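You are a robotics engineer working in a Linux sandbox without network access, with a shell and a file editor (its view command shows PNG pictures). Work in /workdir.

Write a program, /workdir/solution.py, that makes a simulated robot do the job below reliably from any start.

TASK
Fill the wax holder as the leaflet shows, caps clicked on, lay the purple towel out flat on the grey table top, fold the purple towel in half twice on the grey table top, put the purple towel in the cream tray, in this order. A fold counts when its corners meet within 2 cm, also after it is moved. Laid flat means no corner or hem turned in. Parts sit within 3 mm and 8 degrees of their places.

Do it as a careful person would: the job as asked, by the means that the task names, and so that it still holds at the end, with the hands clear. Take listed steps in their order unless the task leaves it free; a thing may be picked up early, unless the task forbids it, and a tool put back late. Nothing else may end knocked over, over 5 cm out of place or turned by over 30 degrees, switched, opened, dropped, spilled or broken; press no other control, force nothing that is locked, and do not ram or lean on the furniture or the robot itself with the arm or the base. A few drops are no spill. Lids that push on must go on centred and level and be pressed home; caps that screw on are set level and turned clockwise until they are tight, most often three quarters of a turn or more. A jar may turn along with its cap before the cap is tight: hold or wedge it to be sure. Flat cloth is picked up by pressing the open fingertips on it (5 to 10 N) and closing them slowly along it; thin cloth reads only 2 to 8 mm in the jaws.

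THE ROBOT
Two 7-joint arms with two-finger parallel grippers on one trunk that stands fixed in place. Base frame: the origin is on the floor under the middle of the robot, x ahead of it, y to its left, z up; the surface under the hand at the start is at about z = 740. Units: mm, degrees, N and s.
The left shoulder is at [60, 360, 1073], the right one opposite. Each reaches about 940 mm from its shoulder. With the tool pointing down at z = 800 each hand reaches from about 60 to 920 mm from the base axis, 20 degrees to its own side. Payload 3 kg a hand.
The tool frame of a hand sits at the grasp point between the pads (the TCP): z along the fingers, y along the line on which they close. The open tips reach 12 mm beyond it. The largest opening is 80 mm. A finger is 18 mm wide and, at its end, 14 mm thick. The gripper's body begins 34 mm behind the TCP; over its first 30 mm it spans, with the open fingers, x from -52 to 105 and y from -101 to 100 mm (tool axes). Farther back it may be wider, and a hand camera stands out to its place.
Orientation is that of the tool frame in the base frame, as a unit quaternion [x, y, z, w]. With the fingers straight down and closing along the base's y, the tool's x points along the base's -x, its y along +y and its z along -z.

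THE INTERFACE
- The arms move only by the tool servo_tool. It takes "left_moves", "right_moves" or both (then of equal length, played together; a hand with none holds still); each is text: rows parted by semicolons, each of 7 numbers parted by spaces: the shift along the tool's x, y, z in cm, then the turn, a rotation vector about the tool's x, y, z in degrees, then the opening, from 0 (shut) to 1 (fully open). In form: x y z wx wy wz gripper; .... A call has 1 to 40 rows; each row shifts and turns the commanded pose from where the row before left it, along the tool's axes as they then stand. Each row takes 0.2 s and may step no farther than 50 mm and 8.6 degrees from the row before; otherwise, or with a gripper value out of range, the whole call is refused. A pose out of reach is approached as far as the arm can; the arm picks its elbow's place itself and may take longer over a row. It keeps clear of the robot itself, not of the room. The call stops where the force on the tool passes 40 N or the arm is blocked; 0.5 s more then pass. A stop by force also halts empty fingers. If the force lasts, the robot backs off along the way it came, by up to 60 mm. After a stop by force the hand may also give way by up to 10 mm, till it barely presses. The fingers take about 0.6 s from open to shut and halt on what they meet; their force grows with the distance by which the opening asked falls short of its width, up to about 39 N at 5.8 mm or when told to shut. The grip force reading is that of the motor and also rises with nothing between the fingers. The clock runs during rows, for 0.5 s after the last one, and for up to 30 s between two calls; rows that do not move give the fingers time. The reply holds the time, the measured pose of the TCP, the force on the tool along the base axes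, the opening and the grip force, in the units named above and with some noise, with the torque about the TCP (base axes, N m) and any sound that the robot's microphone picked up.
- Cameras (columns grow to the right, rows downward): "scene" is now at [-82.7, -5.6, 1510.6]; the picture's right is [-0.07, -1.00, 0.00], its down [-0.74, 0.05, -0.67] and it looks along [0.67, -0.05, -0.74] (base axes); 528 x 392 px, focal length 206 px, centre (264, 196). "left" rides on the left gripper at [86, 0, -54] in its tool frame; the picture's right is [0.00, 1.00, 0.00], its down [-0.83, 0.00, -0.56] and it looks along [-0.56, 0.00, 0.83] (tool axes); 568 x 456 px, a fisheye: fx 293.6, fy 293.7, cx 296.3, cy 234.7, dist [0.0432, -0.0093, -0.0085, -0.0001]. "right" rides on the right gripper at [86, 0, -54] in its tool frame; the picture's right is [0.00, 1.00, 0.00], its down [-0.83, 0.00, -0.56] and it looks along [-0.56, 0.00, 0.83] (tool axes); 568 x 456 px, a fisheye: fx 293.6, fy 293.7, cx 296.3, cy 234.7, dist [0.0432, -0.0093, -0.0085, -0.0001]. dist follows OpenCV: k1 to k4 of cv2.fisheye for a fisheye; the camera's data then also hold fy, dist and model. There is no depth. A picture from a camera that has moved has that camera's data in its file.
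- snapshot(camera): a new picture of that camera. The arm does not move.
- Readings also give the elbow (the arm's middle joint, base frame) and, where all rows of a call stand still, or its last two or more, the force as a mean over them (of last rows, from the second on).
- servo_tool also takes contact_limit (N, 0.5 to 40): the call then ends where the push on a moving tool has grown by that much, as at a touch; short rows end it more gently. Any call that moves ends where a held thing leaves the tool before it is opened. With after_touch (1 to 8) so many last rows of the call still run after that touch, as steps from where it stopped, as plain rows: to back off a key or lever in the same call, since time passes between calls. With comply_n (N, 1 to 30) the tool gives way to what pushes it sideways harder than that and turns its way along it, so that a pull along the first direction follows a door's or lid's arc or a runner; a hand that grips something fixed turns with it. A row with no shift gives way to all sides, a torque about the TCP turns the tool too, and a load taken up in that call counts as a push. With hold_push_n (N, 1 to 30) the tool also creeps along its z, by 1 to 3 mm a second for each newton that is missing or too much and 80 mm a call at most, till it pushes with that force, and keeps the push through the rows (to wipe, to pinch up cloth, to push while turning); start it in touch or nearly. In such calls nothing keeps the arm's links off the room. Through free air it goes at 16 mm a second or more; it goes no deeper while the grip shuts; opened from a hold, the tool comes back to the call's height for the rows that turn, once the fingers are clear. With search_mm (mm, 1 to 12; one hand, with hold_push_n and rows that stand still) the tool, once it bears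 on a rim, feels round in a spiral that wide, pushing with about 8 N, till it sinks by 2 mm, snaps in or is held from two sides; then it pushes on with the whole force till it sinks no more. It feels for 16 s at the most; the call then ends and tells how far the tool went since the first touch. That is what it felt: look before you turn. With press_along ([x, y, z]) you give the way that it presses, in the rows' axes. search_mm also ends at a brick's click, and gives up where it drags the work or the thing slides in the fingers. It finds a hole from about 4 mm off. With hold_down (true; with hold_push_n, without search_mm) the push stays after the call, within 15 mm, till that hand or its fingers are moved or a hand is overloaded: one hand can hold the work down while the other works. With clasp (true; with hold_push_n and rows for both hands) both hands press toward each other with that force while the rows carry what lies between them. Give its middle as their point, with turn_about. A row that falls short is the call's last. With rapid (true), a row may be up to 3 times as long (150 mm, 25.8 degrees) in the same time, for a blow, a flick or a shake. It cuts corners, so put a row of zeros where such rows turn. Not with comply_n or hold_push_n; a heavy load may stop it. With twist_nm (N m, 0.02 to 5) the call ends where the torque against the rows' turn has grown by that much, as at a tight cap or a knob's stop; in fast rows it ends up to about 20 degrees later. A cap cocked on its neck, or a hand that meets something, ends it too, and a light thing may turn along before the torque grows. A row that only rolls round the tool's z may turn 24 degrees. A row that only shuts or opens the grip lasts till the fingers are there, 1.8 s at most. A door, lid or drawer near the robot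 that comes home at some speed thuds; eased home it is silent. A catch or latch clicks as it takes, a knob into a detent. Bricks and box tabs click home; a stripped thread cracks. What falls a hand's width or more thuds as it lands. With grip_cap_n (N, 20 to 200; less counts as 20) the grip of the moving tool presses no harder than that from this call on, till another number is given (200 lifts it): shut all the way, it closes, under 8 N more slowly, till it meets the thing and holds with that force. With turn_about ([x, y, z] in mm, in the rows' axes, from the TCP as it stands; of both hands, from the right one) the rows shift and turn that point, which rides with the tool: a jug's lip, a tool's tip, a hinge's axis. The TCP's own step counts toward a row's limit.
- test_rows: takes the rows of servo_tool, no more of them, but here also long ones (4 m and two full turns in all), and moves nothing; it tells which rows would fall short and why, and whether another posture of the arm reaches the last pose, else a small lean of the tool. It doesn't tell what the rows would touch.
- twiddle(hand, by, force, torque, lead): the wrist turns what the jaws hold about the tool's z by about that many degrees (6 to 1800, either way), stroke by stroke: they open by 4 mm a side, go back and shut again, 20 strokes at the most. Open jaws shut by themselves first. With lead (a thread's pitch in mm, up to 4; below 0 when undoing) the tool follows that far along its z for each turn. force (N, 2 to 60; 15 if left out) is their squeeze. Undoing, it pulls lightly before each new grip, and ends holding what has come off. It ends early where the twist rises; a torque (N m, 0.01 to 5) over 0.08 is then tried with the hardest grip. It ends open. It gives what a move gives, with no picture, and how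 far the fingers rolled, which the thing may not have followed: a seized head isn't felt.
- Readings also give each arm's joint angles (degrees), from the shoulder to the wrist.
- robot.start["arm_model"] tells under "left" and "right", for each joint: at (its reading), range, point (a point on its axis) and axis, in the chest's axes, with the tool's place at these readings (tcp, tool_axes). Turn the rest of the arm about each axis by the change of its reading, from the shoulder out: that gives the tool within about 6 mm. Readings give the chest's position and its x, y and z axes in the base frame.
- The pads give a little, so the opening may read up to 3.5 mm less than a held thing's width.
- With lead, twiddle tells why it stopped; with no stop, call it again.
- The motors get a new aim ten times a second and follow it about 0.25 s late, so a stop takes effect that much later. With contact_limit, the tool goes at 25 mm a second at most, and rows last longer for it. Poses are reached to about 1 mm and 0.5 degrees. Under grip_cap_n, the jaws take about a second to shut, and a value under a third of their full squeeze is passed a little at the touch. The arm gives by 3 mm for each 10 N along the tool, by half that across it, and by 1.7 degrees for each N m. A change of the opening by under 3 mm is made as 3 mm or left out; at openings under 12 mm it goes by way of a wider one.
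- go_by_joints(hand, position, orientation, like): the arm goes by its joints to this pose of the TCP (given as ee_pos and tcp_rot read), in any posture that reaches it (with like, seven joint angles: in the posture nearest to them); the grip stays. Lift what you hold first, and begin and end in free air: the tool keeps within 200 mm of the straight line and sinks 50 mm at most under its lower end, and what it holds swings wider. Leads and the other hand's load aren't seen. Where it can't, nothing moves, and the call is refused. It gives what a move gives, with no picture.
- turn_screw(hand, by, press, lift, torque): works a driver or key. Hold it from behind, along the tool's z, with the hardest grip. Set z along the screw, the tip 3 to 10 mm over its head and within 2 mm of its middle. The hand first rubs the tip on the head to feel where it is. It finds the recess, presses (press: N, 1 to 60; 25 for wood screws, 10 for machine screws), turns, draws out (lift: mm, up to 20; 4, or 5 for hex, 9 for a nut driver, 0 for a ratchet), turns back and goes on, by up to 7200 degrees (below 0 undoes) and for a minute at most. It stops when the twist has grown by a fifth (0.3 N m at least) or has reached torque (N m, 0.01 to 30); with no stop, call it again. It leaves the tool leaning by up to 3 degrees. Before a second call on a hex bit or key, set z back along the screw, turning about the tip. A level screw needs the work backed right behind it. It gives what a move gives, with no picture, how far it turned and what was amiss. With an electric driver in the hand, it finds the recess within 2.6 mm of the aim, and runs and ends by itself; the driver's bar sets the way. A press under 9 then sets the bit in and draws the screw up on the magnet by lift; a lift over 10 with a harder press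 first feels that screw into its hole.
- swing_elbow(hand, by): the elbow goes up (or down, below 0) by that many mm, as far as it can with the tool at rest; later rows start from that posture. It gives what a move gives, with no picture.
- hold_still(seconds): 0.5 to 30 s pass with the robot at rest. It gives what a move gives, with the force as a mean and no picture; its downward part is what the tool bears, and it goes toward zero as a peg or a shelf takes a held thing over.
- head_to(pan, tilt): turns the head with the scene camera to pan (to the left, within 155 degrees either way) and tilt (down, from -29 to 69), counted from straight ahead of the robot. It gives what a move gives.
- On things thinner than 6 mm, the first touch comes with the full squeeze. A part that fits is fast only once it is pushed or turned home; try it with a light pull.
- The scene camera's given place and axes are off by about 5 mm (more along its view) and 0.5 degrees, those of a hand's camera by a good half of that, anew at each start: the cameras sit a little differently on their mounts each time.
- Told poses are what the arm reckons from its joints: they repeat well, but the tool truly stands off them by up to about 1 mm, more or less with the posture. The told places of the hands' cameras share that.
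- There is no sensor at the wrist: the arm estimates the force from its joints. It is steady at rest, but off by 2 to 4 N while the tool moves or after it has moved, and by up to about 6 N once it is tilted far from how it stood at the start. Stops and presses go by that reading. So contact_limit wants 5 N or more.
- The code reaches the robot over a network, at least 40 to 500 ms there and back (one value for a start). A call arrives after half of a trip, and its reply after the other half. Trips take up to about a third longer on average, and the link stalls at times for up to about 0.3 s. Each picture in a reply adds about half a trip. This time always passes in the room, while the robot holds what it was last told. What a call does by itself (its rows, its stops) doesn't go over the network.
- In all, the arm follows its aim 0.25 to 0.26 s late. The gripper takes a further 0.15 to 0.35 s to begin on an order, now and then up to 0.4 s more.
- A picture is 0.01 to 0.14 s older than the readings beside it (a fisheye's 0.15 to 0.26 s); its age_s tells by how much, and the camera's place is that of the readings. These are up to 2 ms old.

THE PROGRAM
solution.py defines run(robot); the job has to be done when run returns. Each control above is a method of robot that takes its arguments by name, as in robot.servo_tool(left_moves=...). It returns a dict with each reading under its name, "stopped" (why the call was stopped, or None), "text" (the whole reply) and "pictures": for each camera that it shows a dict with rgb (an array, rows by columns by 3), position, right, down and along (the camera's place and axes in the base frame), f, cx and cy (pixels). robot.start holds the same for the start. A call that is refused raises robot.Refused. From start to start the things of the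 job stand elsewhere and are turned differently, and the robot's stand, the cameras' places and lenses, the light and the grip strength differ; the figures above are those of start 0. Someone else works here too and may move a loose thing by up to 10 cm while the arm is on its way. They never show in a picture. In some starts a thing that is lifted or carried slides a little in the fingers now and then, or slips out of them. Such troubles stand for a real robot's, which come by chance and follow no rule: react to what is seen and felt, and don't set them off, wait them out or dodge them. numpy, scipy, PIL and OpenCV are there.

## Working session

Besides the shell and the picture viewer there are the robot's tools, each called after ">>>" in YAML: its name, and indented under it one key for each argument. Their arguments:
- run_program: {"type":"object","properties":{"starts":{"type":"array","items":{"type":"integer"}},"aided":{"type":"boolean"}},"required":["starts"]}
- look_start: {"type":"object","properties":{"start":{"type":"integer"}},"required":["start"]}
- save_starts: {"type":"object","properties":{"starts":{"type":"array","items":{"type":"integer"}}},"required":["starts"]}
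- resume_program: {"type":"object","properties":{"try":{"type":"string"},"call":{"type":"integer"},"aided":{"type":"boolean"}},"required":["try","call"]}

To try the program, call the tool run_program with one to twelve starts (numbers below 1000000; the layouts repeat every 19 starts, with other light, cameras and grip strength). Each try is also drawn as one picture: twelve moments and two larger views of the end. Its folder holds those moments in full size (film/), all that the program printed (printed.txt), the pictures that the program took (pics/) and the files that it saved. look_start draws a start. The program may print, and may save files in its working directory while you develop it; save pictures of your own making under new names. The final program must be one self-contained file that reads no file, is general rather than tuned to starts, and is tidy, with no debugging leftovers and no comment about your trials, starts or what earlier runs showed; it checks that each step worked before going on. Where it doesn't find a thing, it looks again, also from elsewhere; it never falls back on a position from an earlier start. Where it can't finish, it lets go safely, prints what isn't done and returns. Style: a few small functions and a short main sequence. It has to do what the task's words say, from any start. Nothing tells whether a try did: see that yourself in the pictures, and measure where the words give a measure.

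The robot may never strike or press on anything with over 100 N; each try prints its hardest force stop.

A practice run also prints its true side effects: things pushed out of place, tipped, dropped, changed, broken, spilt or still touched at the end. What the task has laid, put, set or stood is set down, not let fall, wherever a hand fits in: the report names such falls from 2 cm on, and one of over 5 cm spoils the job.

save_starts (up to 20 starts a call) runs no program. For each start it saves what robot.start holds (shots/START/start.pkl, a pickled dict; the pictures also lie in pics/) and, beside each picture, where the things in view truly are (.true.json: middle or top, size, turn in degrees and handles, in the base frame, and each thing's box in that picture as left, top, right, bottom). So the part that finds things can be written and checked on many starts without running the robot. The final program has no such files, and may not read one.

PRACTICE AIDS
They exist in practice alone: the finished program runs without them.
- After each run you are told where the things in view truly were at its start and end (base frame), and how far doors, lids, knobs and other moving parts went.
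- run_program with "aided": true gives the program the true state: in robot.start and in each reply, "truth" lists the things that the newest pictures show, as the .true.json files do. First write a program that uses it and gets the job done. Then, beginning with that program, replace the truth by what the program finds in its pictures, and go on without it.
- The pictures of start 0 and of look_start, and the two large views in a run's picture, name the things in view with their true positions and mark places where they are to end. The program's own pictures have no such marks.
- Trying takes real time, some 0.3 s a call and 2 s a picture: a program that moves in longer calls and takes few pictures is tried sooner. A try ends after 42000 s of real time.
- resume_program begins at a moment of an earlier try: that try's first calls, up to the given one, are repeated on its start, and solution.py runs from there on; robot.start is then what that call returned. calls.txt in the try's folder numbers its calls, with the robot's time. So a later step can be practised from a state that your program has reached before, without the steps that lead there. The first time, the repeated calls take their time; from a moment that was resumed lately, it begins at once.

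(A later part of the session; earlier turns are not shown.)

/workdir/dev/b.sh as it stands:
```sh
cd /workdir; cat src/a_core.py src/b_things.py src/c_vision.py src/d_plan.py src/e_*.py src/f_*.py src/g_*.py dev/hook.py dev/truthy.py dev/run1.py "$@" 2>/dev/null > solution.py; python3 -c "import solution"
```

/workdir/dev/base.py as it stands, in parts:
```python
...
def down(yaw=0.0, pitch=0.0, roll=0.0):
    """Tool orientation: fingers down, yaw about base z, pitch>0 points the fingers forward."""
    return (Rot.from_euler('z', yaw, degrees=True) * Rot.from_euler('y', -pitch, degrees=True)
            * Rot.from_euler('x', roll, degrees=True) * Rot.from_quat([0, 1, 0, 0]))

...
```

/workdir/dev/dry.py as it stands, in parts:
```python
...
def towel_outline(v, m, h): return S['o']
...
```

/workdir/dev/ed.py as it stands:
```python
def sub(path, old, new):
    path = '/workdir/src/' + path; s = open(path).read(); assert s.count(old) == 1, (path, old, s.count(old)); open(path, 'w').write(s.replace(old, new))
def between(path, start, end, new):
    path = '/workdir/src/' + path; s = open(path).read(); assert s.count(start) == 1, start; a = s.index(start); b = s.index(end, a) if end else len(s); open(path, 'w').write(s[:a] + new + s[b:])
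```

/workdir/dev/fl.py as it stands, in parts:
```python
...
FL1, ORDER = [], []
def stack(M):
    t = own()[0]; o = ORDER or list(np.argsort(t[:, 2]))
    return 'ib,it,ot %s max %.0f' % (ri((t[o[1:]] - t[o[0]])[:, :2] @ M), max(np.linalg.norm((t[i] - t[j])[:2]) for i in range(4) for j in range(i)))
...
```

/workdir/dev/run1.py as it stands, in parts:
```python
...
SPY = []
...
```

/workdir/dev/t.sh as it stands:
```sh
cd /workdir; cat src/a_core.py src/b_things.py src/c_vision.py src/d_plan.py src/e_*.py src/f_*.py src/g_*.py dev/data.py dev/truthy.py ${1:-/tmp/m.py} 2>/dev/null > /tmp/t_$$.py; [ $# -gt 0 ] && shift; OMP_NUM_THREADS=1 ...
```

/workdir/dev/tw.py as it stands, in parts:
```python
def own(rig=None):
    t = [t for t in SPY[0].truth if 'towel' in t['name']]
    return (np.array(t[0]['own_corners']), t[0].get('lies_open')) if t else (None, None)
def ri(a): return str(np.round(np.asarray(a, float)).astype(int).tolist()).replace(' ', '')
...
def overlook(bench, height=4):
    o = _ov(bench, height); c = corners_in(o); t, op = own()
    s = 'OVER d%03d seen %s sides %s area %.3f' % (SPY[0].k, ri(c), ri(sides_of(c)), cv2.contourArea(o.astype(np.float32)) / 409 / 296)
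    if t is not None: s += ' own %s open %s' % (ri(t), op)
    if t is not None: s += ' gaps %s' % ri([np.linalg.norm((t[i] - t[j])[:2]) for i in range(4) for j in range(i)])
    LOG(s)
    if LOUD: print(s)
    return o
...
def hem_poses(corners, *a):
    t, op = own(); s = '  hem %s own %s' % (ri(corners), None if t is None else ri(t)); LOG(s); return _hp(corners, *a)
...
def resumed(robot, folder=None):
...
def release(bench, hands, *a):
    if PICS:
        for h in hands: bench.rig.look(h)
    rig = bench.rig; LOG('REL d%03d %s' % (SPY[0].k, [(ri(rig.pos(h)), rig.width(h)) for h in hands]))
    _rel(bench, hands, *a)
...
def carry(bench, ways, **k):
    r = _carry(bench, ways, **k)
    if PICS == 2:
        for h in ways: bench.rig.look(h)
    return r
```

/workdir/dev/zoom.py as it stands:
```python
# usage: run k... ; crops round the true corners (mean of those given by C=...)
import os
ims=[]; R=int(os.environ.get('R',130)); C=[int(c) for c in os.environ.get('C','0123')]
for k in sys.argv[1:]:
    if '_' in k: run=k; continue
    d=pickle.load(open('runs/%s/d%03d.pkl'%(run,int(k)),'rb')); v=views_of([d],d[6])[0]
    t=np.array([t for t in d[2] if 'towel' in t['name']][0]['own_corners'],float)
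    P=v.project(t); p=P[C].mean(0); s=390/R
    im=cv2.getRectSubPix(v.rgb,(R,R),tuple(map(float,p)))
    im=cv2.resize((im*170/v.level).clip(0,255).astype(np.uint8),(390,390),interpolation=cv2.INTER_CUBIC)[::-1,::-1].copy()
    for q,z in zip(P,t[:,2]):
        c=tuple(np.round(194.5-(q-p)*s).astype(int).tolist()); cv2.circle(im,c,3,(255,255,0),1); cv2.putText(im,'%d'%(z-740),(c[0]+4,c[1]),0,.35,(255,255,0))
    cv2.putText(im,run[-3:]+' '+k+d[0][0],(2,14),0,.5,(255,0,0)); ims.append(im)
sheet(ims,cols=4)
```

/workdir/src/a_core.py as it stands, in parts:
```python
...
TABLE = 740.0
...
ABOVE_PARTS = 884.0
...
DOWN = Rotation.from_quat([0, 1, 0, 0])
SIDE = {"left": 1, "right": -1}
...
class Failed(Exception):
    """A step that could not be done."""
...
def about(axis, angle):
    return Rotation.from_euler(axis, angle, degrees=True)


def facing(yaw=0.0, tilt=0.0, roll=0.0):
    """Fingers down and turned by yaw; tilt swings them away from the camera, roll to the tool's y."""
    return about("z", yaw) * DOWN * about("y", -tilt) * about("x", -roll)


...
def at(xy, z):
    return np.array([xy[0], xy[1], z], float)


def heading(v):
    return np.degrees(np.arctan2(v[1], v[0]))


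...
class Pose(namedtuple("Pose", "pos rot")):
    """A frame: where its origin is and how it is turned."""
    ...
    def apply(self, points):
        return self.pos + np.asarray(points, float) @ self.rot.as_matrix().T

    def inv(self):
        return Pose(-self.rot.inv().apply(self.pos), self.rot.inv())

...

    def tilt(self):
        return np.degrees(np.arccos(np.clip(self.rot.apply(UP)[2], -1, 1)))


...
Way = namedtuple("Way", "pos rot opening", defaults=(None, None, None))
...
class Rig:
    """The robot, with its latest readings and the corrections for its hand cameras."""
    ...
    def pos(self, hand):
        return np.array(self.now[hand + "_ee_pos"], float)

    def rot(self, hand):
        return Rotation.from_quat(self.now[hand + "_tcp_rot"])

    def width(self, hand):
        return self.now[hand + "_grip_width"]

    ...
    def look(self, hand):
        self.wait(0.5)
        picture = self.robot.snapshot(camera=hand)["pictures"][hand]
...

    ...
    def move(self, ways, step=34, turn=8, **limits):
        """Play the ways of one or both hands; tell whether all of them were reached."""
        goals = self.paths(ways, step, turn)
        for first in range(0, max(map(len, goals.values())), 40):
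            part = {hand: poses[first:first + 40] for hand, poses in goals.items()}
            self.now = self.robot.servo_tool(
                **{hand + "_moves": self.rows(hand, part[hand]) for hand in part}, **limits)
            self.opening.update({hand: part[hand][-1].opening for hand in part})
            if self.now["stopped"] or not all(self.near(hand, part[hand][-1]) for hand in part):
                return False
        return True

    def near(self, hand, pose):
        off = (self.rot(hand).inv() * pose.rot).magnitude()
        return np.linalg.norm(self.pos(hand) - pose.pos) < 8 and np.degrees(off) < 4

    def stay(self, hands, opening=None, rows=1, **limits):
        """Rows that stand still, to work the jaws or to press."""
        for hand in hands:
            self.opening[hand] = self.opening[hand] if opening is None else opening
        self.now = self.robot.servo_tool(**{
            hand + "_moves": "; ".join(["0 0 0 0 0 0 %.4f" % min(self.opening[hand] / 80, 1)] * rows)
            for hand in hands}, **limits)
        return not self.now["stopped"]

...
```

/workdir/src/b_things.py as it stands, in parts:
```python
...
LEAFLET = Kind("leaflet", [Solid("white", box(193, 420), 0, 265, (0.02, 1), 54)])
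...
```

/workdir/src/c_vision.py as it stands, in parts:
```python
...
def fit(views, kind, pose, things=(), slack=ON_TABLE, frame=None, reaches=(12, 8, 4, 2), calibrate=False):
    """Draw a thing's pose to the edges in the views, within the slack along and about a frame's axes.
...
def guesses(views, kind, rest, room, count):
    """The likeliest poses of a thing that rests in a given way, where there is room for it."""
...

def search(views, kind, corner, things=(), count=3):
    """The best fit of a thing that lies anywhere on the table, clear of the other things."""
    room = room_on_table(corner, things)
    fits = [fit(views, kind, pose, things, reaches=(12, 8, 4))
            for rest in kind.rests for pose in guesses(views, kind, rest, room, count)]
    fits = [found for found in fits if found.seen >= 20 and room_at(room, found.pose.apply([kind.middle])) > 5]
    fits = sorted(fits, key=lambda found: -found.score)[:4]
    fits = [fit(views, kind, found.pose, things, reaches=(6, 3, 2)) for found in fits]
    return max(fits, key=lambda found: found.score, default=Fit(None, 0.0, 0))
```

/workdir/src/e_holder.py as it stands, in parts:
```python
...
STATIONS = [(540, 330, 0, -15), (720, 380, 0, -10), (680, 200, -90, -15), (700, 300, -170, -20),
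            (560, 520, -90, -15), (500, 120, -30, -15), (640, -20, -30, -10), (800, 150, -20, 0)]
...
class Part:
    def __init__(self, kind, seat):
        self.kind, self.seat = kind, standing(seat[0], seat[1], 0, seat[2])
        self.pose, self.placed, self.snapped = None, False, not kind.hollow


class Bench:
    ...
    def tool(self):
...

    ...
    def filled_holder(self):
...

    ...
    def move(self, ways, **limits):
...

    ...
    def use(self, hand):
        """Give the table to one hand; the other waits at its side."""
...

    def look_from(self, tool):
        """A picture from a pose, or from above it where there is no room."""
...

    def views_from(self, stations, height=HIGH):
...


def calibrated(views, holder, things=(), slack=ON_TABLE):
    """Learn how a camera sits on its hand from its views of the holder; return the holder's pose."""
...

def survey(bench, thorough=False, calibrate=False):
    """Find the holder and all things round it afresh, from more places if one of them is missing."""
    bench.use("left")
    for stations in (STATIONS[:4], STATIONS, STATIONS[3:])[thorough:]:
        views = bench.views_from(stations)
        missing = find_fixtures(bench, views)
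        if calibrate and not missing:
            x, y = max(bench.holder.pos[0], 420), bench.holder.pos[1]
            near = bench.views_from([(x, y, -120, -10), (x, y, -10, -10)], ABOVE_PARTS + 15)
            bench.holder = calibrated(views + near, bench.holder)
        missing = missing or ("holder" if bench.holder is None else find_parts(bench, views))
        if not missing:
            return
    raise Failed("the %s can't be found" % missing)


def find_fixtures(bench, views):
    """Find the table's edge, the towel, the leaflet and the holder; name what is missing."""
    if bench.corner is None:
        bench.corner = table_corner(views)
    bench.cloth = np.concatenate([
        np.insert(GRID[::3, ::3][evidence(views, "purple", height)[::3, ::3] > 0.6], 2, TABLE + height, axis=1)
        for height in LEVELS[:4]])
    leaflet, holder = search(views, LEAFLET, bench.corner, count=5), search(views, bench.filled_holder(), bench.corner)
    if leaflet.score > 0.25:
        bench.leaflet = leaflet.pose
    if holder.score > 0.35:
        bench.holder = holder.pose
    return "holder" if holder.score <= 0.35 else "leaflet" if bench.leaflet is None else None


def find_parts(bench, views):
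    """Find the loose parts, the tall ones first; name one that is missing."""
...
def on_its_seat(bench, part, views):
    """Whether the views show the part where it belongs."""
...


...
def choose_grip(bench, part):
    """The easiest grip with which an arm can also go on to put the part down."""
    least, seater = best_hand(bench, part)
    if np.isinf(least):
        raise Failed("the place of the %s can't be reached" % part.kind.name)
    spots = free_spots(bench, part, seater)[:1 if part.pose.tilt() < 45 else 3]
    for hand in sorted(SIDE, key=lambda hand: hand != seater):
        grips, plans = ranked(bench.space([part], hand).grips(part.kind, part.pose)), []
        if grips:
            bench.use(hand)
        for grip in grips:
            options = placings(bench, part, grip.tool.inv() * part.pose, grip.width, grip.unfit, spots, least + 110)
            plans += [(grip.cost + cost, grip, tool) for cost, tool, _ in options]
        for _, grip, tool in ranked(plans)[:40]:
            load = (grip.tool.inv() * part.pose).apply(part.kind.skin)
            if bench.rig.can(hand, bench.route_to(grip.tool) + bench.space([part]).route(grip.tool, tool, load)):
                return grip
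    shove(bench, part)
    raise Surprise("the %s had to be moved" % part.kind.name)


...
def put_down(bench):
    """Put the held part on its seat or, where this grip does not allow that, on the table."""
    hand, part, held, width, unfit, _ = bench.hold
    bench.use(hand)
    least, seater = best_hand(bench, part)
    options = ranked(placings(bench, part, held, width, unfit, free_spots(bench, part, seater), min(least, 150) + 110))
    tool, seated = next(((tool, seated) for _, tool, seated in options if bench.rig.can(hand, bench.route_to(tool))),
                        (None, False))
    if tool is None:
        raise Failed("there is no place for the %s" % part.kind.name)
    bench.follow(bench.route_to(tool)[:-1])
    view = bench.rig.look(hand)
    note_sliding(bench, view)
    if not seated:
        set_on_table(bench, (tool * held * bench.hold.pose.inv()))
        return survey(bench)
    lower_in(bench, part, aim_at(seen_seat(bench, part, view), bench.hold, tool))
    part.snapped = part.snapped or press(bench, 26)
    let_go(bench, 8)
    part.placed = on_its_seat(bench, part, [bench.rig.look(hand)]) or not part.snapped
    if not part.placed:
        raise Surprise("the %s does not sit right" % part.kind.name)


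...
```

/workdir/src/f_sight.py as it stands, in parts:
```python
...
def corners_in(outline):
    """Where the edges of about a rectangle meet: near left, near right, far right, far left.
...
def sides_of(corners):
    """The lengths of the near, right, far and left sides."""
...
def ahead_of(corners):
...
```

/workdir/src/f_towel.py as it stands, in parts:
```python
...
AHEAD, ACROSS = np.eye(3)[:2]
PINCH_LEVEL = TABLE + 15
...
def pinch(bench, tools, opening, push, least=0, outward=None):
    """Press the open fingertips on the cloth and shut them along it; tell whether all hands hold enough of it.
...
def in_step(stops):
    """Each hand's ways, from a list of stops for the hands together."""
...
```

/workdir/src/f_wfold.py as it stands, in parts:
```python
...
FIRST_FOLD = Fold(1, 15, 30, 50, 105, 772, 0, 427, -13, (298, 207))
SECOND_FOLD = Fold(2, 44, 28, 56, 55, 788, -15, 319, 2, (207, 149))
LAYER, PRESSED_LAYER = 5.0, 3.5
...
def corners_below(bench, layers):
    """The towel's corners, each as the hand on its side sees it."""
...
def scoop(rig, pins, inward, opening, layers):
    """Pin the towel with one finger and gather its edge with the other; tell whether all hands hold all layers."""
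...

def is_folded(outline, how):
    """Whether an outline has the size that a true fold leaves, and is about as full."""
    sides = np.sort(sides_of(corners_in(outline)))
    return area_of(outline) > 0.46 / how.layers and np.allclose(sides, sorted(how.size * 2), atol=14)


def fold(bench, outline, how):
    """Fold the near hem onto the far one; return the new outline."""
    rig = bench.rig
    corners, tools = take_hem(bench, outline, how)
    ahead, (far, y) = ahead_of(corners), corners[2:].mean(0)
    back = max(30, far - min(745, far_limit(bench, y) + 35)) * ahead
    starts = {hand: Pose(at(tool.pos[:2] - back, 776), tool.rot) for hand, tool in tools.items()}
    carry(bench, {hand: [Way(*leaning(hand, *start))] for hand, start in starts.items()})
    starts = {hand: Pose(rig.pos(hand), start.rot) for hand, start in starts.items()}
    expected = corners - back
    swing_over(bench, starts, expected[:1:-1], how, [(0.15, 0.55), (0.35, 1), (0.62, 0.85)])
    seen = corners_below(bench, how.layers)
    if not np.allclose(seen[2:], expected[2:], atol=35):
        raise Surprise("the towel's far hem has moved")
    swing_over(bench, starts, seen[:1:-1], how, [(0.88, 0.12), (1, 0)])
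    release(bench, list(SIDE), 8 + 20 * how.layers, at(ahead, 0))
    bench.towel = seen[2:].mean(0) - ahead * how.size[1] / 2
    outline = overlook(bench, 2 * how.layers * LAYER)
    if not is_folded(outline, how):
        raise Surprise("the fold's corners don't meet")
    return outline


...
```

```bash
cd /workdir && PYTHONPATH=dev python3 - <<'E'
from ed import *
sub('e_holder.py', '''        self.pose, self.placed, self.snapped = None, False, not kind.hollow
''', '''        self.pose, self.placed, self.snapped, self.tried = None, False, not kind.hollow, []
''')
sub('e_holder.py', '''    """The easiest grip with which an arm can also go on to put the part down."""
''', '''    """The easiest grip with which an arm can also go on to put the part down; one that was tried counts for less."""
''')
sub('e_holder.py', '''            plans += [(grip.cost + cost, grip, tool) for cost, tool, _ in options]
''', '''            repeats = sum(grip.tool.near(old, 25, 18) for old in part.tried)
            plans += [(grip.cost + cost + 80 * repeats, grip, tool) for cost, tool, _ in options if repeats < 3]
''')
sub('e_holder.py', '''grip.tool, tool, load)):
                return grip
''', '''grip.tool, tool, load)):
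                part.tried.append(grip.tool)
                return grip
''')
sub('a_core.py', '''    def tilt(self):
''', '''    def near(self, other, distance, angle):
        return (np.linalg.norm(self.pos - other.pos) < distance
                and np.degrees((self.rot.inv() * other.rot).magnitude()) < angle)

    def tilt(self):
''')
between('a_core.py', '    def near(self, hand, pose):', '    def stay(', '')
sub('a_core.py', 'self.near(hand, part[hand][-1]) for', 'self.tool(hand).near(part[hand][-1], 8, 4) for')
between('e_holder.py', 'def survey(', 'def find_fixtures(', '''def holder_views(bench, height):
    x, y = max(bench.holder.pos[0], 420), bench.holder.pos[1]
    bench.use("left")
    return bench.views_from([(x, y, -120, -10), (x, y, -10, -10)], height)


def survey(bench, thorough=False, calibrate=False):
    """Find the holder and all things round it afresh, from more places if one of them is missing."""
    bench.use("left")
    for stations in (STATIONS[:4], STATIONS, STATIONS[3:])[thorough:]:
        views = bench.views_from(stations) + (holder_views(bench, 980) if thorough else [])
        missing = find_fixtures(bench, views)
        if calibrate and not missing:
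            bench.holder = calibrated(views + holder_views(bench, ABOVE_PARTS + 15), bench.holder)
        missing = missing or ("holder" if bench.holder is None else find_parts(bench, views))
        if not missing:
            return
    raise Failed("the %s can't be found" % missing)


''')
sub('e_holder.py', '''    leaflet, holder = search(views, LEAFLET, bench.corner, count=5), search(views, bench.filled_holder(), bench.corner)
''', '''    leaflet = search(views, LEAFLET, bench.corner, count=5)
    holder = search(views, bench.filled_holder(), bench.corner, last_seen=bench.holder)
''')
sub('c_vision.py', '''def search(views, kind, corner, things=(), count=3):''', '''def search(views, kind, corner, things=(), count=3, last_seen=None):''')
sub('c_vision.py', '''    fits = [fit(views, kind, pose, things, reaches=(12, 8, 4))
            for rest in kind.rests for pose in guesses(views, kind, rest, room, count)]
''', '''    poses = [pose for rest in kind.rests for pose in guesses(views, kind, rest, room, count)] + [last_seen] * bool(last_seen)
    fits = [fit(views, kind, pose, things, reaches=(12, 8, 4)) for pose in poses]
''')
sub('e_holder.py', '''    part.placed = on_its_seat(bench, part, [bench.rig.look(hand)]) or not part.snapped
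''', '''    part.placed = (not part.snapped or on_its_seat(bench, part, [bench.rig.look(hand)])
                   or on_its_seat(bench, part, holder_views(bench, 950)))
''')
E
grep -n "\.near(" src/*.py dev/*.py | head; grep -h -B1 "on_its_seat" runs/0[4-8]*/log.txt | grep "# fit" | awk '{k=$3; for(i=1;i<=NF;i++) if($i=="sc") s=$(i+1); a[k]=a[k]" "s} END{for(k in a) print k, a[k]}' | while read k r; do echo $k $(echo $r | tr ' ' '\n' | sort -n | head -12); done; grep -B3 "on_its_seat 0.1s False" runs/083_start249/log.txt | head -3; cat dev/x10.py
```

```text
src/a_core.py:216:            if self.now["stopped"] or not all(self.tool(hand).near(part[hand][-1], 8, 4) for hand in part):
src/e_holder.py:246:            repeats = sum(grip.tool.near(old, 25, 18) for old in part.tried)
oil 0.54 0.55 0.55 0.55 0.55 0.55 0.56 0.56 0.56 0.57 0.58 0.58
cartridge 0.36 0.50 0.57 0.58 0.60 0.61 0.61 0.62 0.65 0.65 0.65 0.65
yellow 0.42 0.50 0.53 0.60 0.61 0.61 0.62 0.62 0.63 0.65 0.65 0.66
pink 0.28 0.39 0.51 0.53 0.56 0.60 0.61 0.64 0.64 0.67 0.67 0.67
talc 0.51 0.53 0.53 0.54 0.54 0.55 0.56 0.56 0.57 0.57 0.57 0.57
85 snapshot {'camera': 'left'} tNone 
   # look d021
   # fit pink cartridge -> [340.7,269.0,745.9] y-102 t0 d[-0.1,0.1,-0.1] sc 0.28 n112
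trace('find_open_end', lambda a, r: ps(a[1].pose), True); trace('shove', loud=True); trace('shoves', lambda a, r: [(ri(o[0]), o[1], ps(o[2]), ri(o[3])) for o in r[:1]], True)
_pu = pick_up; DONE = []
def pick_up(bench, part):
    if part.kind is TALC_CAP and not DONE: DONE.append(1); find_open_end(bench, part)
    print(' pick', part.kind.name, ps(part.pose), 'call', SPY[0].n); _pu(bench, part)
def run(robot):
    bench = resumed(robot); bench.hand = 'left'
    for p in bench.parts: p.placed, p.snapped = False, not p.kind.hollow
    try: survey(bench); fill_holder(bench); print('filled')
    except (Failed, Surprise) as e: print(repr(e))
    leave(bench)
```

```bash
cd /workdir && cat > dev/x13.py <<'E'
def zs(tag, bench, look=True):
    if look: bench.rig.look('left')
    t = own()[0]; print(tag, stack(np.eye(2)), 'z', ri(t[ORDER, 2] - 740), 'd%03d' % SPY[0].k, 'w', [bench.rig.width(h) for h in SIDE])
def double_over(bench, outline, offset=0, opening=80, push=8, course=((90, 885, 0), (70, 858, 0), (20, 835, 5), (-25, 803, 12), (-60, 788, 18))):
    rig, corners = bench.rig, corners_in(outline); ahead = ahead_of(corners)
    pre = own()[0]; far = np.argsort(-pre[:, 0])[:2]; near = np.argsort(pre[:, 0])[:2]
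    ot, it = sorted(far, key=lambda i: -pre[i, 2]); ob, ib = sorted(near, key=lambda i: -pre[i, 2]); ORDER[:] = [ob, ib, it, ot]
    print('pre ib-ob', ri((pre[ib] - pre[ob])[:2] * [-1, 1]), 'it-ot', ri((pre[it] - pre[ot])[:2]))
    mids = lambda c: (c[:2] + c[:1:-1]) / 2
    rig.move({h: [Way(*t, 80)] for h, t in hem_poses(mids(corners), ahead, (0, 0), 28, 900, 0).items()})
    corners = corners_below(bench, 2); ahead = ahead_of(corners)
    print('mid err', ri(mids(corners)[0] - pre[:, :2].mean(0)))
    ok = pinch(bench, hem_poses(mids(corners), ahead, (offset, 0), 28, PINCH_LEVEL + 7, 0), opening, push, 0); zs('pinch %s' % ok, bench)
    stop = lambda x, z, lean: {h: Way(*t) for h, t in hem_poses(mids(corners), ahead, (x, 0), 28, z, lean).items()}
    carry(bench, in_step([stop(0, 840, 0), stop(0, 890, 0), stop(*course[0])])); zs('hang', bench)
    carry(bench, in_step([stop(*c) for c in course[1:3]]), step=10); zs('trail', bench)
    carry(bench, in_step([stop(*c) for c in course[3:]]), step=10); zs('laid', bench)
    release(bench, list(SIDE), 50, -at(ahead, 0))
    bench.towel = corners.mean(0); o = overlook(bench, 20); zs('after %s' % ri(sides_of(corners_in(o))), bench, False)
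    return o
def run(robot):
    bench = resumed(robot); rig = bench.rig; bench.towel = (rig.pos('left') + rig.pos('right'))[:2] / 2
    try: double_over(bench, overlook(bench, 10))
    except Surprise as e: print(repr(e)); return
E
sh dev/b.sh dev/tw.py dev/fl.py dev/x13.py
```

```text
(no output)
```

>>> resume_program:
  try: "049_start171"
  call: 517
  aided: true

```text
start 171: the program ran to its end; ended at 998 s after 33 calls; force stops 0; side effects: none; picture: runs/084_start171/film.png
truly, at the start (base frame, mm): wooden holder middle [481.0, 319.0, 757.0], turned -90.0 degrees; yellow wax cartridge middle [759.0, 122.0, 800.0], turned 152.0 degrees; pink wax cartridge middle [592.0, 348.0, 800.0], turned -95.0 degrees; green oil bottle middle [751.0, 357.0, 788.0], turned -103.0 degrees; blue talc shaker middle [667.0, 192.0, 780.0], turned 85.0 degrees; cartridge cap middle [614.0, 282.0, 753.0], turned -4.0 degrees; cartridge cap middle [600.0, 142.0, 753.0], turned -19.0 degrees; talc cap middle [625.0, 460.0, 748.0], turned -159.0 degrees; purple towel middle [575.0, -109.0, 766.0], its own corners [[517.0, -181.0, 743.0], [609.0, -105.0, 742.0], [653.0, 21.0, 756.0], [438.0, -98.0, 744.0]], 27% lying open; grey table top top [760.0, -50.0, 740.0], turned -90.0 degrees; cream tray inside top [565.0, -385.0, 744.0], turned -90.0 degrees; cream tray middle [565.0, -385.0, 754.0], turned -90.0 degrees; waxing leaflet middle [933.0, 91.0, 873.0], turned -82.0 degrees
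truly, at the end (base frame, mm): wooden holder middle [481.0, 319.0, 757.0], turned -90.0 degrees; yellow wax cartridge middle [514.0, 355.0, 806.0], turned 90.0 degrees; pink wax cartridge middle [514.0, 283.0, 806.0], turned -90.0 degrees; green oil bottle middle [454.0, 354.0, 794.0], turned -59.0 degrees; blue talc shaker middle [456.0, 282.0, 786.0], turned -179.0 degrees; cartridge cap middle [514.0, 355.0, 859.0], turned 90.0 degrees; cartridge cap middle [514.0, 283.0, 859.0], turned -90.0 degrees; talc cap middle [456.0, 282.0, 825.0], turned -33.0 degrees; purple towel middle [538.0, -4.0, 753.0], its own corners [[604.0, 101.0, 760.0], [574.0, 98.0, 743.0], [616.0, 91.0, 743.0], [623.0, 90.0, 747.0]], 28% lying open; grey table top top [760.0, -50.0, 740.0], turned -90.0 degrees; cream tray inside top [565.0, -385.0, 744.0], turned -90.0 degrees; cream tray middle [565.0, -385.0, 754.0], turned -90.0 degrees; waxing leaflet middle [933.0, 91.0, 873.0], turned -82.0 degrees
pre ib-ob [10,-5] it-ot [-11,0]
mid err [2,-1]
pinch True ib,it,ot [[-11,-6],[219,12],[218,11]] max 231 z [15,7,3,12] d005 w [8.3, 9.1]
hang ib,it,ot [[-1,-7],[24,-10],[52,6]] max 55 z [27,6,3,26] d006 w [8.3, 9.1]
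trail ib,it,ot [[-9,-6],[16,-9],[38,5]] max 48 z [7,3,3,23] d007 w [8.3, 9.1]
laid ib,it,ot [[15,-7],[44,-9],[28,3]] max 45 z [3,3,9,29] d008 w [8.3, 9.1]
after [203,153,208,170] ib,it,ot [[42,-7],[49,-8],[30,3]] max 50 z [3,3,7,20] d010 w [79.6, 80.1]
```

```bash
cd /workdir && R=300 C=0123 sh dev/t.sh dev/zoom.py 084_start171 5 6 7 8 9
```

```text
(no output)
```

View /workdir/dev/a.png

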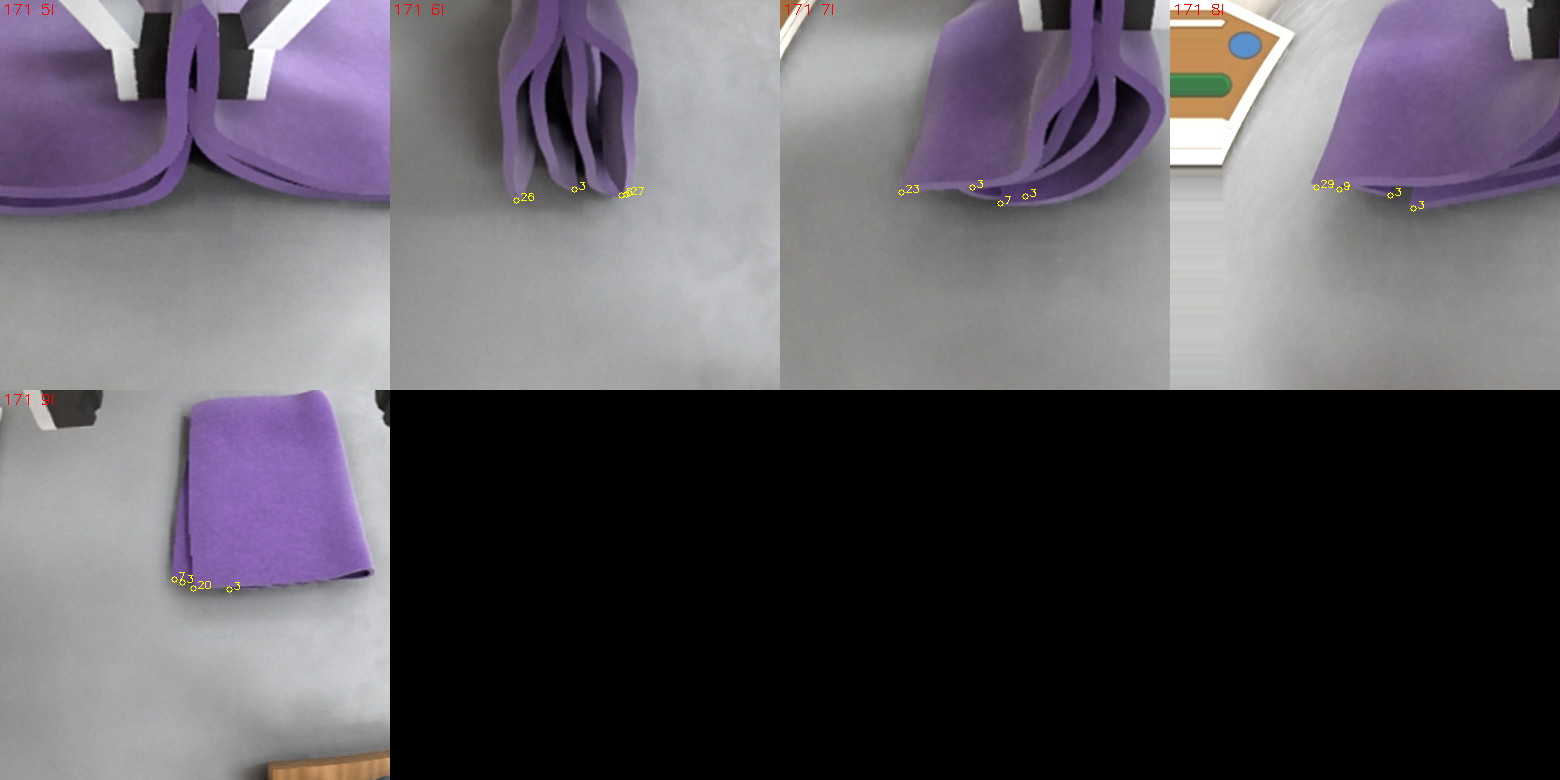

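```bash
cd /workdir && PYTHONPATH=dev python3 - <<'E'
from ed import *
sub('f_wfold.py', 'def is_folded(', '''def lay_hem(bench, ahead):
    """Press the carried hem down, open the jaws with the trailing finger at rest on it, and pat it flat to its corners."""
    rig, turn = bench.rig, about("z", heading(ahead))
    rig.stay(SIDE, rows=5, hold_push_n=6)
    pressed = {hand: rig.pos(hand) for hand in SIDE}

    def onward(stops):
        return {hand: [Way(pressed[hand] + turn.apply([by + (opening - 6) / 2, side * by / 2, lift]), opening=opening)
                       for by, lift, opening in stops] for hand, side in SIDE.items()}

    rig.move(onward([(0, 0, opening) for opening in range(16, 61, 11)] + [(0, 0, 60)] * 3))
    for by in (12, 24):
        rig.move(onward([(by - 12, 24, 60), (by, 24, 60), (by, 0, 60), (by, 0, 60)]), step=12)
    rig.move(onward([(24, 90, 60)]), step=15)


def is_folded(''')
sub('f_wfold.py', '    release(bench, list(SIDE), 8 + 20 * how.layers, at(ahead, 0))\n', '    lay_hem(bench, ahead)\n')
sub('f_wfold.py', '788, -15, 319, 2,', '780, 0, 300, 2,')
E
cat > dev/x12.py <<'E'
def zs(tag, bench):
    bench.rig.look('left'); t = own()[0]; print(tag, stack(np.eye(2)), 'z', ri(t[ORDER, 2] - 740), 'd%03d' % SPY[0].k)
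_lh = lay_hem
def lay_hem(bench, ahead):
    mv = Rig.move
    def move(s, *a, **k):
        s.look('left'); print('  d%03d' % SPY[0].k, ri(s.pos('left')), ri(own()[0] - [0, 0, 740])); return mv(s, *a, **k)
    Rig.move = move; _lh(bench, ahead); Rig.move = mv
def run(robot):
    bench = resumed(robot); rig = bench.rig; bench.towel = (rig.pos('left') + rig.pos('right'))[:2] / 2
    how = SECOND_FOLD
    try: outline = fold(bench, overlook(bench, 10), how)
    except Surprise as e: print(repr(e)); return
    zs('after', bench)
E
sh dev/b.sh dev/tw.py dev/fl.py dev/x12.py
```

```text
(no output)
```

>>> resume_program:
  try: "049_start171"
  call: 517
  aided: true

```text
start 171: the program ran to its end; ended at 1006 s after 42 calls; force stops 0; side effects: none; picture: runs/085_start171/film.png
truly, at the start (base frame, mm): wooden holder middle [481.0, 319.0, 757.0], turned -90.0 degrees; yellow wax cartridge middle [759.0, 122.0, 800.0], turned 152.0 degrees; pink wax cartridge middle [592.0, 348.0, 800.0], turned -95.0 degrees; green oil bottle middle [751.0, 357.0, 788.0], turned -103.0 degrees; blue talc shaker middle [667.0, 192.0, 780.0], turned 85.0 degrees; cartridge cap middle [614.0, 282.0, 753.0], turned -4.0 degrees; cartridge cap middle [600.0, 142.0, 753.0], turned -19.0 degrees; talc cap middle [625.0, 460.0, 748.0], turned -159.0 degrees; purple towel middle [575.0, -109.0, 766.0], its own corners [[517.0, -181.0, 743.0], [609.0, -105.0, 742.0], [653.0, 21.0, 756.0], [438.0, -98.0, 744.0]], 27% lying open; grey table top top [760.0, -50.0, 740.0], turned -90.0 degrees; cream tray inside top [565.0, -385.0, 744.0], turned -90.0 degrees; cream tray middle [565.0, -385.0, 754.0], turned -90.0 degrees; waxing leaflet middle [933.0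, 91.0, 873.0], turned -82.0 degrees
truly, at the end (base frame, mm): wooden holder middle [481.0, 319.0, 757.0], turned -90.0 degrees; yellow wax cartridge middle [514.0, 355.0, 806.0], turned 90.0 degrees; pink wax cartridge middle [514.0, 283.0, 806.0], turned -90.0 degrees; green oil bottle middle [454.0, 354.0, 794.0], turned -59.0 degrees; blue talc shaker middle [456.0, 282.0, 786.0], turned -179.0 degrees; cartridge cap middle [514.0, 355.0, 859.0], turned 90.0 degrees; cartridge cap middle [514.0, 283.0, 859.0], turned -90.0 degrees; talc cap middle [456.0, 282.0, 825.0], turned -33.0 degrees; purple towel middle [627.0, 10.0, 752.0], its own corners [[706.0, 106.0, 749.0], [695.0, 116.0, 754.0], [675.0, 105.0, 761.0], [698.0, 108.0, 743.0]], 27% lying open; grey table top top [760.0, -50.0, 740.0], turned -90.0 degrees; cream tray inside top [565.0, -385.0, 744.0], turned -90.0 degrees; waxing leaflet middle [933.0, 91.0, 873.0], turned -82.0 degrees; cream tray middle [565.0, -385.0, 754.0], turned -90.0 degrees
  d007 [652,85,773] [[705,105,11],[658,108,53],[651,103,36],[696,107,3]]
  d008 [679,88,773] [[706,106,9],[695,115,14],[674,104,21],[698,108,3]]
  d009 [691,93,773] [[706,106,9],[695,116,14],[675,104,19],[698,108,3]]
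  d010 [702,101,772] [[706,106,9],[695,116,13],[676,105,17],[698,108,3]]
F2 w[6.5, 14.6] pre far[11,0] near[10,5] | L252 seen[10,4] mid[10,-1] end[-24,-23] moved[23,-2] | ib,it,ot [[8,-2],[-3,8],[-23,-2]] max 31
after ib,it,ot [[8,-2],[-3,8],[-23,-3]] max 31 z [3,9,14,21] d013
```

```bash
cd /workdir && PYTHONPATH=dev python3 - <<'E'
from ed import *
sub('f_wfold.py', '780, 0, 300, 2,', '792, 0, 305, 0,')
E
sh dev/b.sh dev/tw.py dev/fl.py dev/x12.py; R=260 C=2 sh dev/t.sh dev/zoom.py 085_start171 5 7 8 10 082_start171 5 7 11 17
```

```text
(no output)
```

View /workdir/dev/a.png

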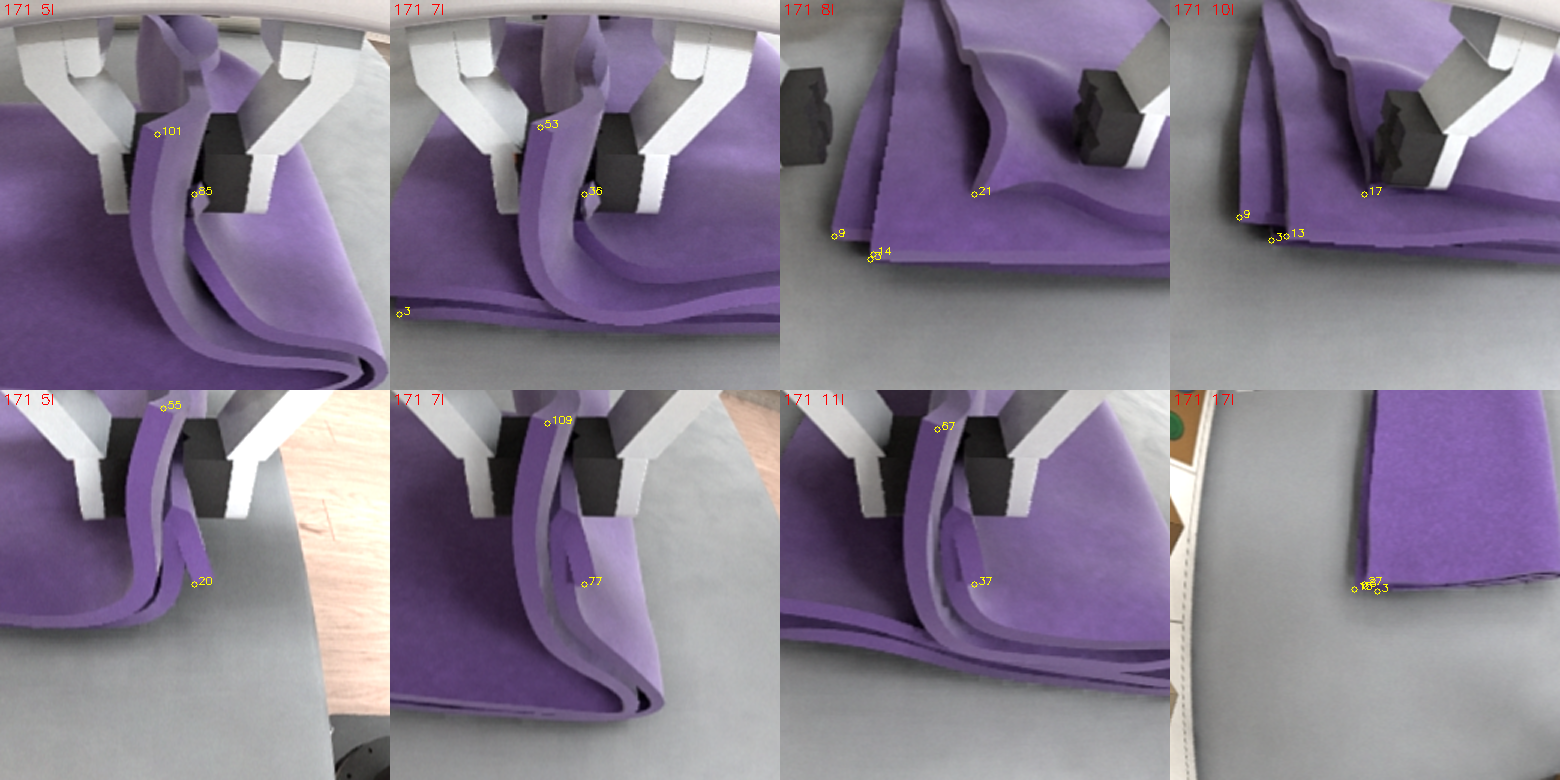

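>>> resume_program:
  try: "049_start171"
  call: 517
  aided: true

```text
start 171: the program ran to its end; ended at 1007 s after 42 calls; force stops 0; side effects: none; picture: runs/086_start171/film.png
truly, at the start (base frame, mm): wooden holder middle [481.0, 319.0, 757.0], turned -90.0 degrees; yellow wax cartridge middle [759.0, 122.0, 800.0], turned 152.0 degrees; pink wax cartridge middle [592.0, 348.0, 800.0], turned -95.0 degrees; green oil bottle middle [751.0, 357.0, 788.0], turned -103.0 degrees; blue talc shaker middle [667.0, 192.0, 780.0], turned 85.0 degrees; cartridge cap middle [614.0, 282.0, 753.0], turned -4.0 degrees; cartridge cap middle [600.0, 142.0, 753.0], turned -19.0 degrees; talc cap middle [625.0, 460.0, 748.0], turned -159.0 degrees; purple towel middle [575.0, -109.0, 766.0], its own corners [[517.0, -181.0, 743.0], [609.0, -105.0, 742.0], [653.0, 21.0, 756.0], [438.0, -98.0, 744.0]], 27% lying open; grey table top top [760.0, -50.0, 740.0], turned -90.0 degrees; cream tray inside top [565.0, -385.0, 744.0], turned -90.0 degrees; cream tray middle [565.0, -385.0, 754.0], turned -90.0 degrees; waxing leaflet middle [933.0, 91.0, 873.0], turned -82.0 degrees
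truly, at the end (base frame, mm): wooden holder middle [481.0, 319.0, 757.0], turned -90.0 degrees; yellow wax cartridge middle [514.0, 355.0, 806.0], turned 90.0 degrees; pink wax cartridge middle [514.0, 283.0, 806.0], turned -90.0 degrees; green oil bottle middle [454.0, 354.0, 794.0], turned -59.0 degrees; blue talc shaker middle [456.0, 282.0, 786.0], turned -179.0 degrees; cartridge cap middle [514.0, 355.0, 859.0], turned 90.0 degrees; cartridge cap middle [514.0, 283.0, 859.0], turned -90.0 degrees; talc cap middle [456.0, 282.0, 825.0], turned -33.0 degrees; purple towel middle [622.0, 9.0, 753.0], its own corners [[682.0, 111.0, 748.0], [700.0, 114.0, 754.0], [685.0, 112.0, 766.0], [672.0, 112.0, 743.0]], 28% lying open; grey table top top [760.0, -50.0, 740.0], turned -90.0 degrees; cream tray inside top [565.0, -385.0, 744.0], turned -90.0 degrees; waxing leaflet middle [933.0, 91.0, 873.0], turned -82.0 degrees; cream tray middle [565.0, -385.0, 754.0], turned -90.0 degrees
  d007 [645,84,777] [[682,110,11],[645,108,59],[639,110,26],[673,112,3]]
  d008 [672,86,776] [[682,111,8],[700,114,14],[684,112,26],[672,112,3]]
  d009 [683,94,778] [[682,111,8],[700,114,14],[685,112,26],[672,112,3]]
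  d010 [696,101,778] [[682,111,8],[700,114,14],[685,112,26],[672,112,3]]
F2 w[7.5, 14.8] pre far[11,0] near[10,5] | L248 seen[12,1] mid[10,-2] end[-28,-27] moved[1,0] | ib,it,ot [[10,-1],[28,1],[13,0]] max 28
after ib,it,ot [[10,-1],[28,2],[13,0]] max 28 z [3,8,14,26] d013
```

```bash
cd /workdir && cat dev/att.py; python3 dev/att.py runs/083_start257 runs/083_start253 | cut -c1-170
```

```text
import sys,re,glob,json,numpy as np
from collections import Counter
C=Counter()
for f in sys.argv[1:]:
    L=open(f+'/log.txt').read().split('\n'); over=[i for i,l in enumerate(L) if '# OVER' in l and ' own ' in l]
    for i,l in enumerate(L):
        if 'choose_corners' not in l or 'RAISED' in l: continue
        a=max(k for k in over if k<i); b=min([k for k in over if k>i],default=None)
        if b is None: continue
        own=np.array(json.loads(re.search(r'own (\S+)',L[a]).group(1)))
        ch=eval(l[l.index('[('):]); ids=[]
        for h,d,p,o,m in ch:
            D=np.linalg.norm(own[:,:2]-json.loads(p),axis=1); ids.append(''.join(str(k) for k in np.flatnonzero(D<22)) or 'x')
        txt=' '.join(L[i:b]); span=re.findall(r'# hang [\d.]+s ([\d.]+)',txt)
        ev='notaken' if 'take_corners RAISED' in txt else 'slip' if 'slipped' in txt else ''
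        kind='single' if len(ids)==1 else 'short' if sorted(ids) in (['0','1'],['2','3']) else 'long' if sorted(ids) in (['0','3'],['1','2'],['0','2'],['1','3']) else 'false'
        A=lambda k: float(re.search(r'area (\S+)',L[k]).group(1))
        w=re.findall(r'\{\} \| (.) n1 [^|]* w([\d.]+)/',txt)
        flat='lies_flat' in L[b+1] and 'True' in L[b+1]
        C[kind,ev,flat]+=1
        print(f[5:8],f[-3:],L[a][10:14],'%.2f'%A(a),kind,ids,[c[1] for c in ch],ev,[round(float(s)) for s in span],' '.join(x+y for x,y in w),'-> %.2f'%A(b),'FLAT' if flat else '', 'REACH' if re.search(r"servo_tool[^#]*?out of reach", ' # '.join(x for x in L[i:b] if 'test_rows' not in x)) else '')
print(sorted(C.items()))
083 257 d101 0.23 short ['2', '3'] ['16', '9']  [203] l5.0 r4.6 -> 1.00  
083 257 d105 1.00 short ['2', '3'] ['12', '4']  [247] l3.4 r4.6 -> 1.00 FLAT 
083 257 d137 0.27 single ['0123'] ['29']  [0] r7.6 -> 0.29  
083 257 d140 0.29 false ['0', '123'] ['7', '14']  [253] r4.4 l5.9 -> 0.49  
083 257 d146 0.49 false ['x', 'x'] ['9', '31']  [251] l8.4 r7.6 -> 0.43  
083 257 d152 0.43 long ['2', '0'] ['9', '10']  [283] l6.3 r4.6 -> 0.40  
083 257 d158 0.40 short ['1', '0'] ['8', '10']  [249] l5.0 r3.4 -> 0.97  
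083 257 d164 0.89 short ['2', '3'] ['11', '11']  [248] l6.1 r4.6 -> 1.02 FLAT 
083 257 d196 0.26 single ['x'] ['15']  [0] r10.5 r10.5 -> 0.25  
083 257 d201 0.25 false ['x', 'x'] ['23', '15']  [180] l9.7 r6.9 -> 0.22  
083 257 d207 0.22 false ['x', 'x'] ['23', '20']  [185] r8.0 l13.9 -> 0.26  
083 257 d213 0.26 false ['0', 'x'] ['20', '17']  [190] l5.0 r14.1 r14.1 -> 0.27  
083 257 d219 0.27 false ['x', '0'] ['9', '16']  [263] r5.9 l6.1 -> 0.76  
083 257 d223 0.76 false ['x', 'x'] ['17', '14']  [186] r7.3 l7.3 -> 0.70  
083 257 d227 0.70 false ['x', 'x'] ['12', '13']  [254] l13.7 r8.6 -> 0.78  
083 257 d231 0.78 short ['3', '2'] ['7', '12']  [244] l4.6 r4.6 -> 1.02 FLAT 
083 253 d097 0.24 short ['2', '3'] ['14', '13']  [205] l6.2 r7.3 -> 0.72  
083 253 d101 0.72 short ['2', '3'] ['14', '4']  [214] l4.2 r7.0 -> 0.81  
083 253 d105 0.81 long ['1', '2'] ['9', '11']  [281] r4.5 l4.8 -> 0.86  
083 253 d109 0.86 short ['3', '2'] ['7', '10']  [232] l4.5 r4.2 -> 1.01 FLAT 
083 253 d141 0.25 false ['0123', 'x'] ['12', '19']  [191] r8.7 l9.2 -> 0.22  
083 253 d147 0.22 false ['0123', 'x'] ['19', '19']  [188] r7.6 l10.1 -> 0.30  
083 253 d153 0.30 false ['1', '23'] ['20', '10']  [248] l6.2 r6.7 -> 0.38  
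083 253 d159 0.38 false ['x', '1'] ['14', '8']  [284] r10.9 l4.5 -> 0.45  
083 253 d165 0.45 false ['2', 'x'] ['13', '15']  [283] l4.5 r6.7 -> 0.34  
083 253 d171 0.34 long ['1', '2'] ['15', '25']  [283] r4.2 l4.5 -> 0.73  
083 253 d175 0.73 short ['3', '2'] ['9', '29'] notaken [0] l4.2 -> 0.48  
083 253 d178 0.48 false ['x', '3'] ['16', '16']  [282] r7.3 l4.5 -> 0.55  
083 253 d182 0.55 long ['0', '3'] ['10', '18']  [285] r4.5 l3.1 -> 0.80  
083 253 d186 0.80 short ['2', '3'] ['14', '8']  [243] l4.5 r4.5 -> 1.02 FLAT 
083 253 d218 0.25 false ['x', 'x'] ['14', '32']  [190] l13.2 l13.2 r10.1 r9.8 -> 0.28  
083 253 d224 0.28 false ['x', '023'] ['17', '6']  [190] r2.8 l5.0 -> 0.63  
083 253 d228 0.63 false ['2', 'x'] ['13', '32']  [283] l5.0 r6.7 -> 0.58  
083 253 d232 0.58 long ['1', '2'] ['11', '23']  [284] r5.9 l3.9 -> 0.66  
083 253 d238 0.66 short ['0', '1'] ['6', '13']  [190] r5.9 l0.0 l0.0 l17.6 l17.6 -> 0.46  REACH
083 253 d243 0.46 false ['2', 'x'] ['13', '21']  [231] l5.0 r0.0 r4.2 -> 0.75  
083 253 d248 0.75 short ['3', '2'] ['11', '28'] notaken [0] l4.2 -> 0.40  
083 253 d251 0.40 false ['0', 'x'] ['12', '9'] notaken [0] l6.2 -> 0.37  
083 253 d255 0.37 false ['x', 'x'] ['25', '32']  [271] r5.9 l4.2 -> 0.64  
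083 253 d261 0.64 short ['0', '1'] ['13', '14']  [238] r5.0 l4.8 -> 0.99 FLAT 
[(('false', '', False), 19), (('false', 'notaken', False), 1), (('long', '', False), 5), (('short', '', False), 5), (('short', '', True), 6), (('short', 'notaken', False)
```

```bash
cd /workdir && PYTHONPATH=dev python3 - <<'E'
from ed import *
sub('f_wfold.py', '792, 0, 305, 0,', '792, 0, 318, 0,')
between('f_wfold.py', 'def lay_hem(', 'def is_folded(', '''def lay_hem(bench, hands, onward):
    """Press the held edge down and open the jaws, the trailing finger at rest on the towel, for it to fall flat."""
    rig = bench.rig
    rig.stay(hands, rows=5, hold_push_n=6)
    stops = [(opening, 0) for opening in (26, 37, 48, 59, 70, 70, 70, 70)] + [(70, 90)]
    rig.move({hand: [Way(rig.pos(hand) + at((opening - rig.width(hand)) / 2 * onward, lift), opening=opening)
                     for opening, lift in stops] for hand in hands}, step=15)


''')
sub('f_wfold.py', 'lay_hem(bench, ahead)', 'lay_hem(bench, SIDE, ahead)')
E
cat > dev/x14.py <<'E'
def zs(tag, bench, hand='right'):
    v = bench.look_from(Pose(at(bench.towel + [60, 0], 980), facing(0, -20))); o = towel_outline([v], bench.towel, 20); c = corners_in(o); a = ahead_of(c)
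    t = own()[0]; print(tag, stack(np.array([a, [-a[1], a[0]]]).T), 'z', ri(t[ORDER, 2] - 740), ri(sides_of(c)), ri(c.mean(0)), ri(heading(a)), 'd%03d' % SPY[0].k); return o
def transfer(bench, outline, bite=66):
    rig, c = bench.rig, corners_in(outline); turn = about('z', heading(ahead_of(c))); edge = at(c[1:3].mean(0), TABLE)
    rig.move({'right': [Way(edge + turn.apply([0, 30, 155]), turn * DOWN, 80)]})
    c = corners_in(towel_outline([rig.look('right')], bench.towel, 15)); edge = at(c[1:3].mean(0), TABLE)
    ok = scoop(rig, {'right': Pose(edge + turn.apply([8, bite, 0]), turn * DOWN)}, turn.apply(ACROSS), bite + 10, 4); rig.look('right'); print(' w', rig.width('right'))
    start = rig.pos('right'); home = np.array([580, -50, 0])
    carry(bench, {'right': [Way(at(start + i * ACROSS, z)) for i, z in ((5, 805), (60, 905), (120, 960))]}); rig.look('right')
    carry(bench, {'right': [Way(at(home + i * ACROSS, z), DOWN) for i, z in ((170, 960), (170, 905), (110, 850), (50, 805), (0, 785))]}); rig.look('right')
    lay_hem(bench, ['right'], -ACROSS); bench.towel = np.array([575, 0.])
def run(robot):
    bench = resumed(robot); rig = bench.rig; bench.towel = (rig.pos('left') + rig.pos('right'))[:2] / 2
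    try:
        outline = fold(bench, overlook(bench, 10), SECOND_FOLD); bench.use('right'); outline = zs('F2', bench)
        for _ in range(3):
            transfer(bench, outline); outline = zs('moved', bench)
    except Surprise as e: print(repr(e))
E
sh dev/b.sh dev/tw.py dev/fl.py dev/x14.py
```

```text
(no output)
```

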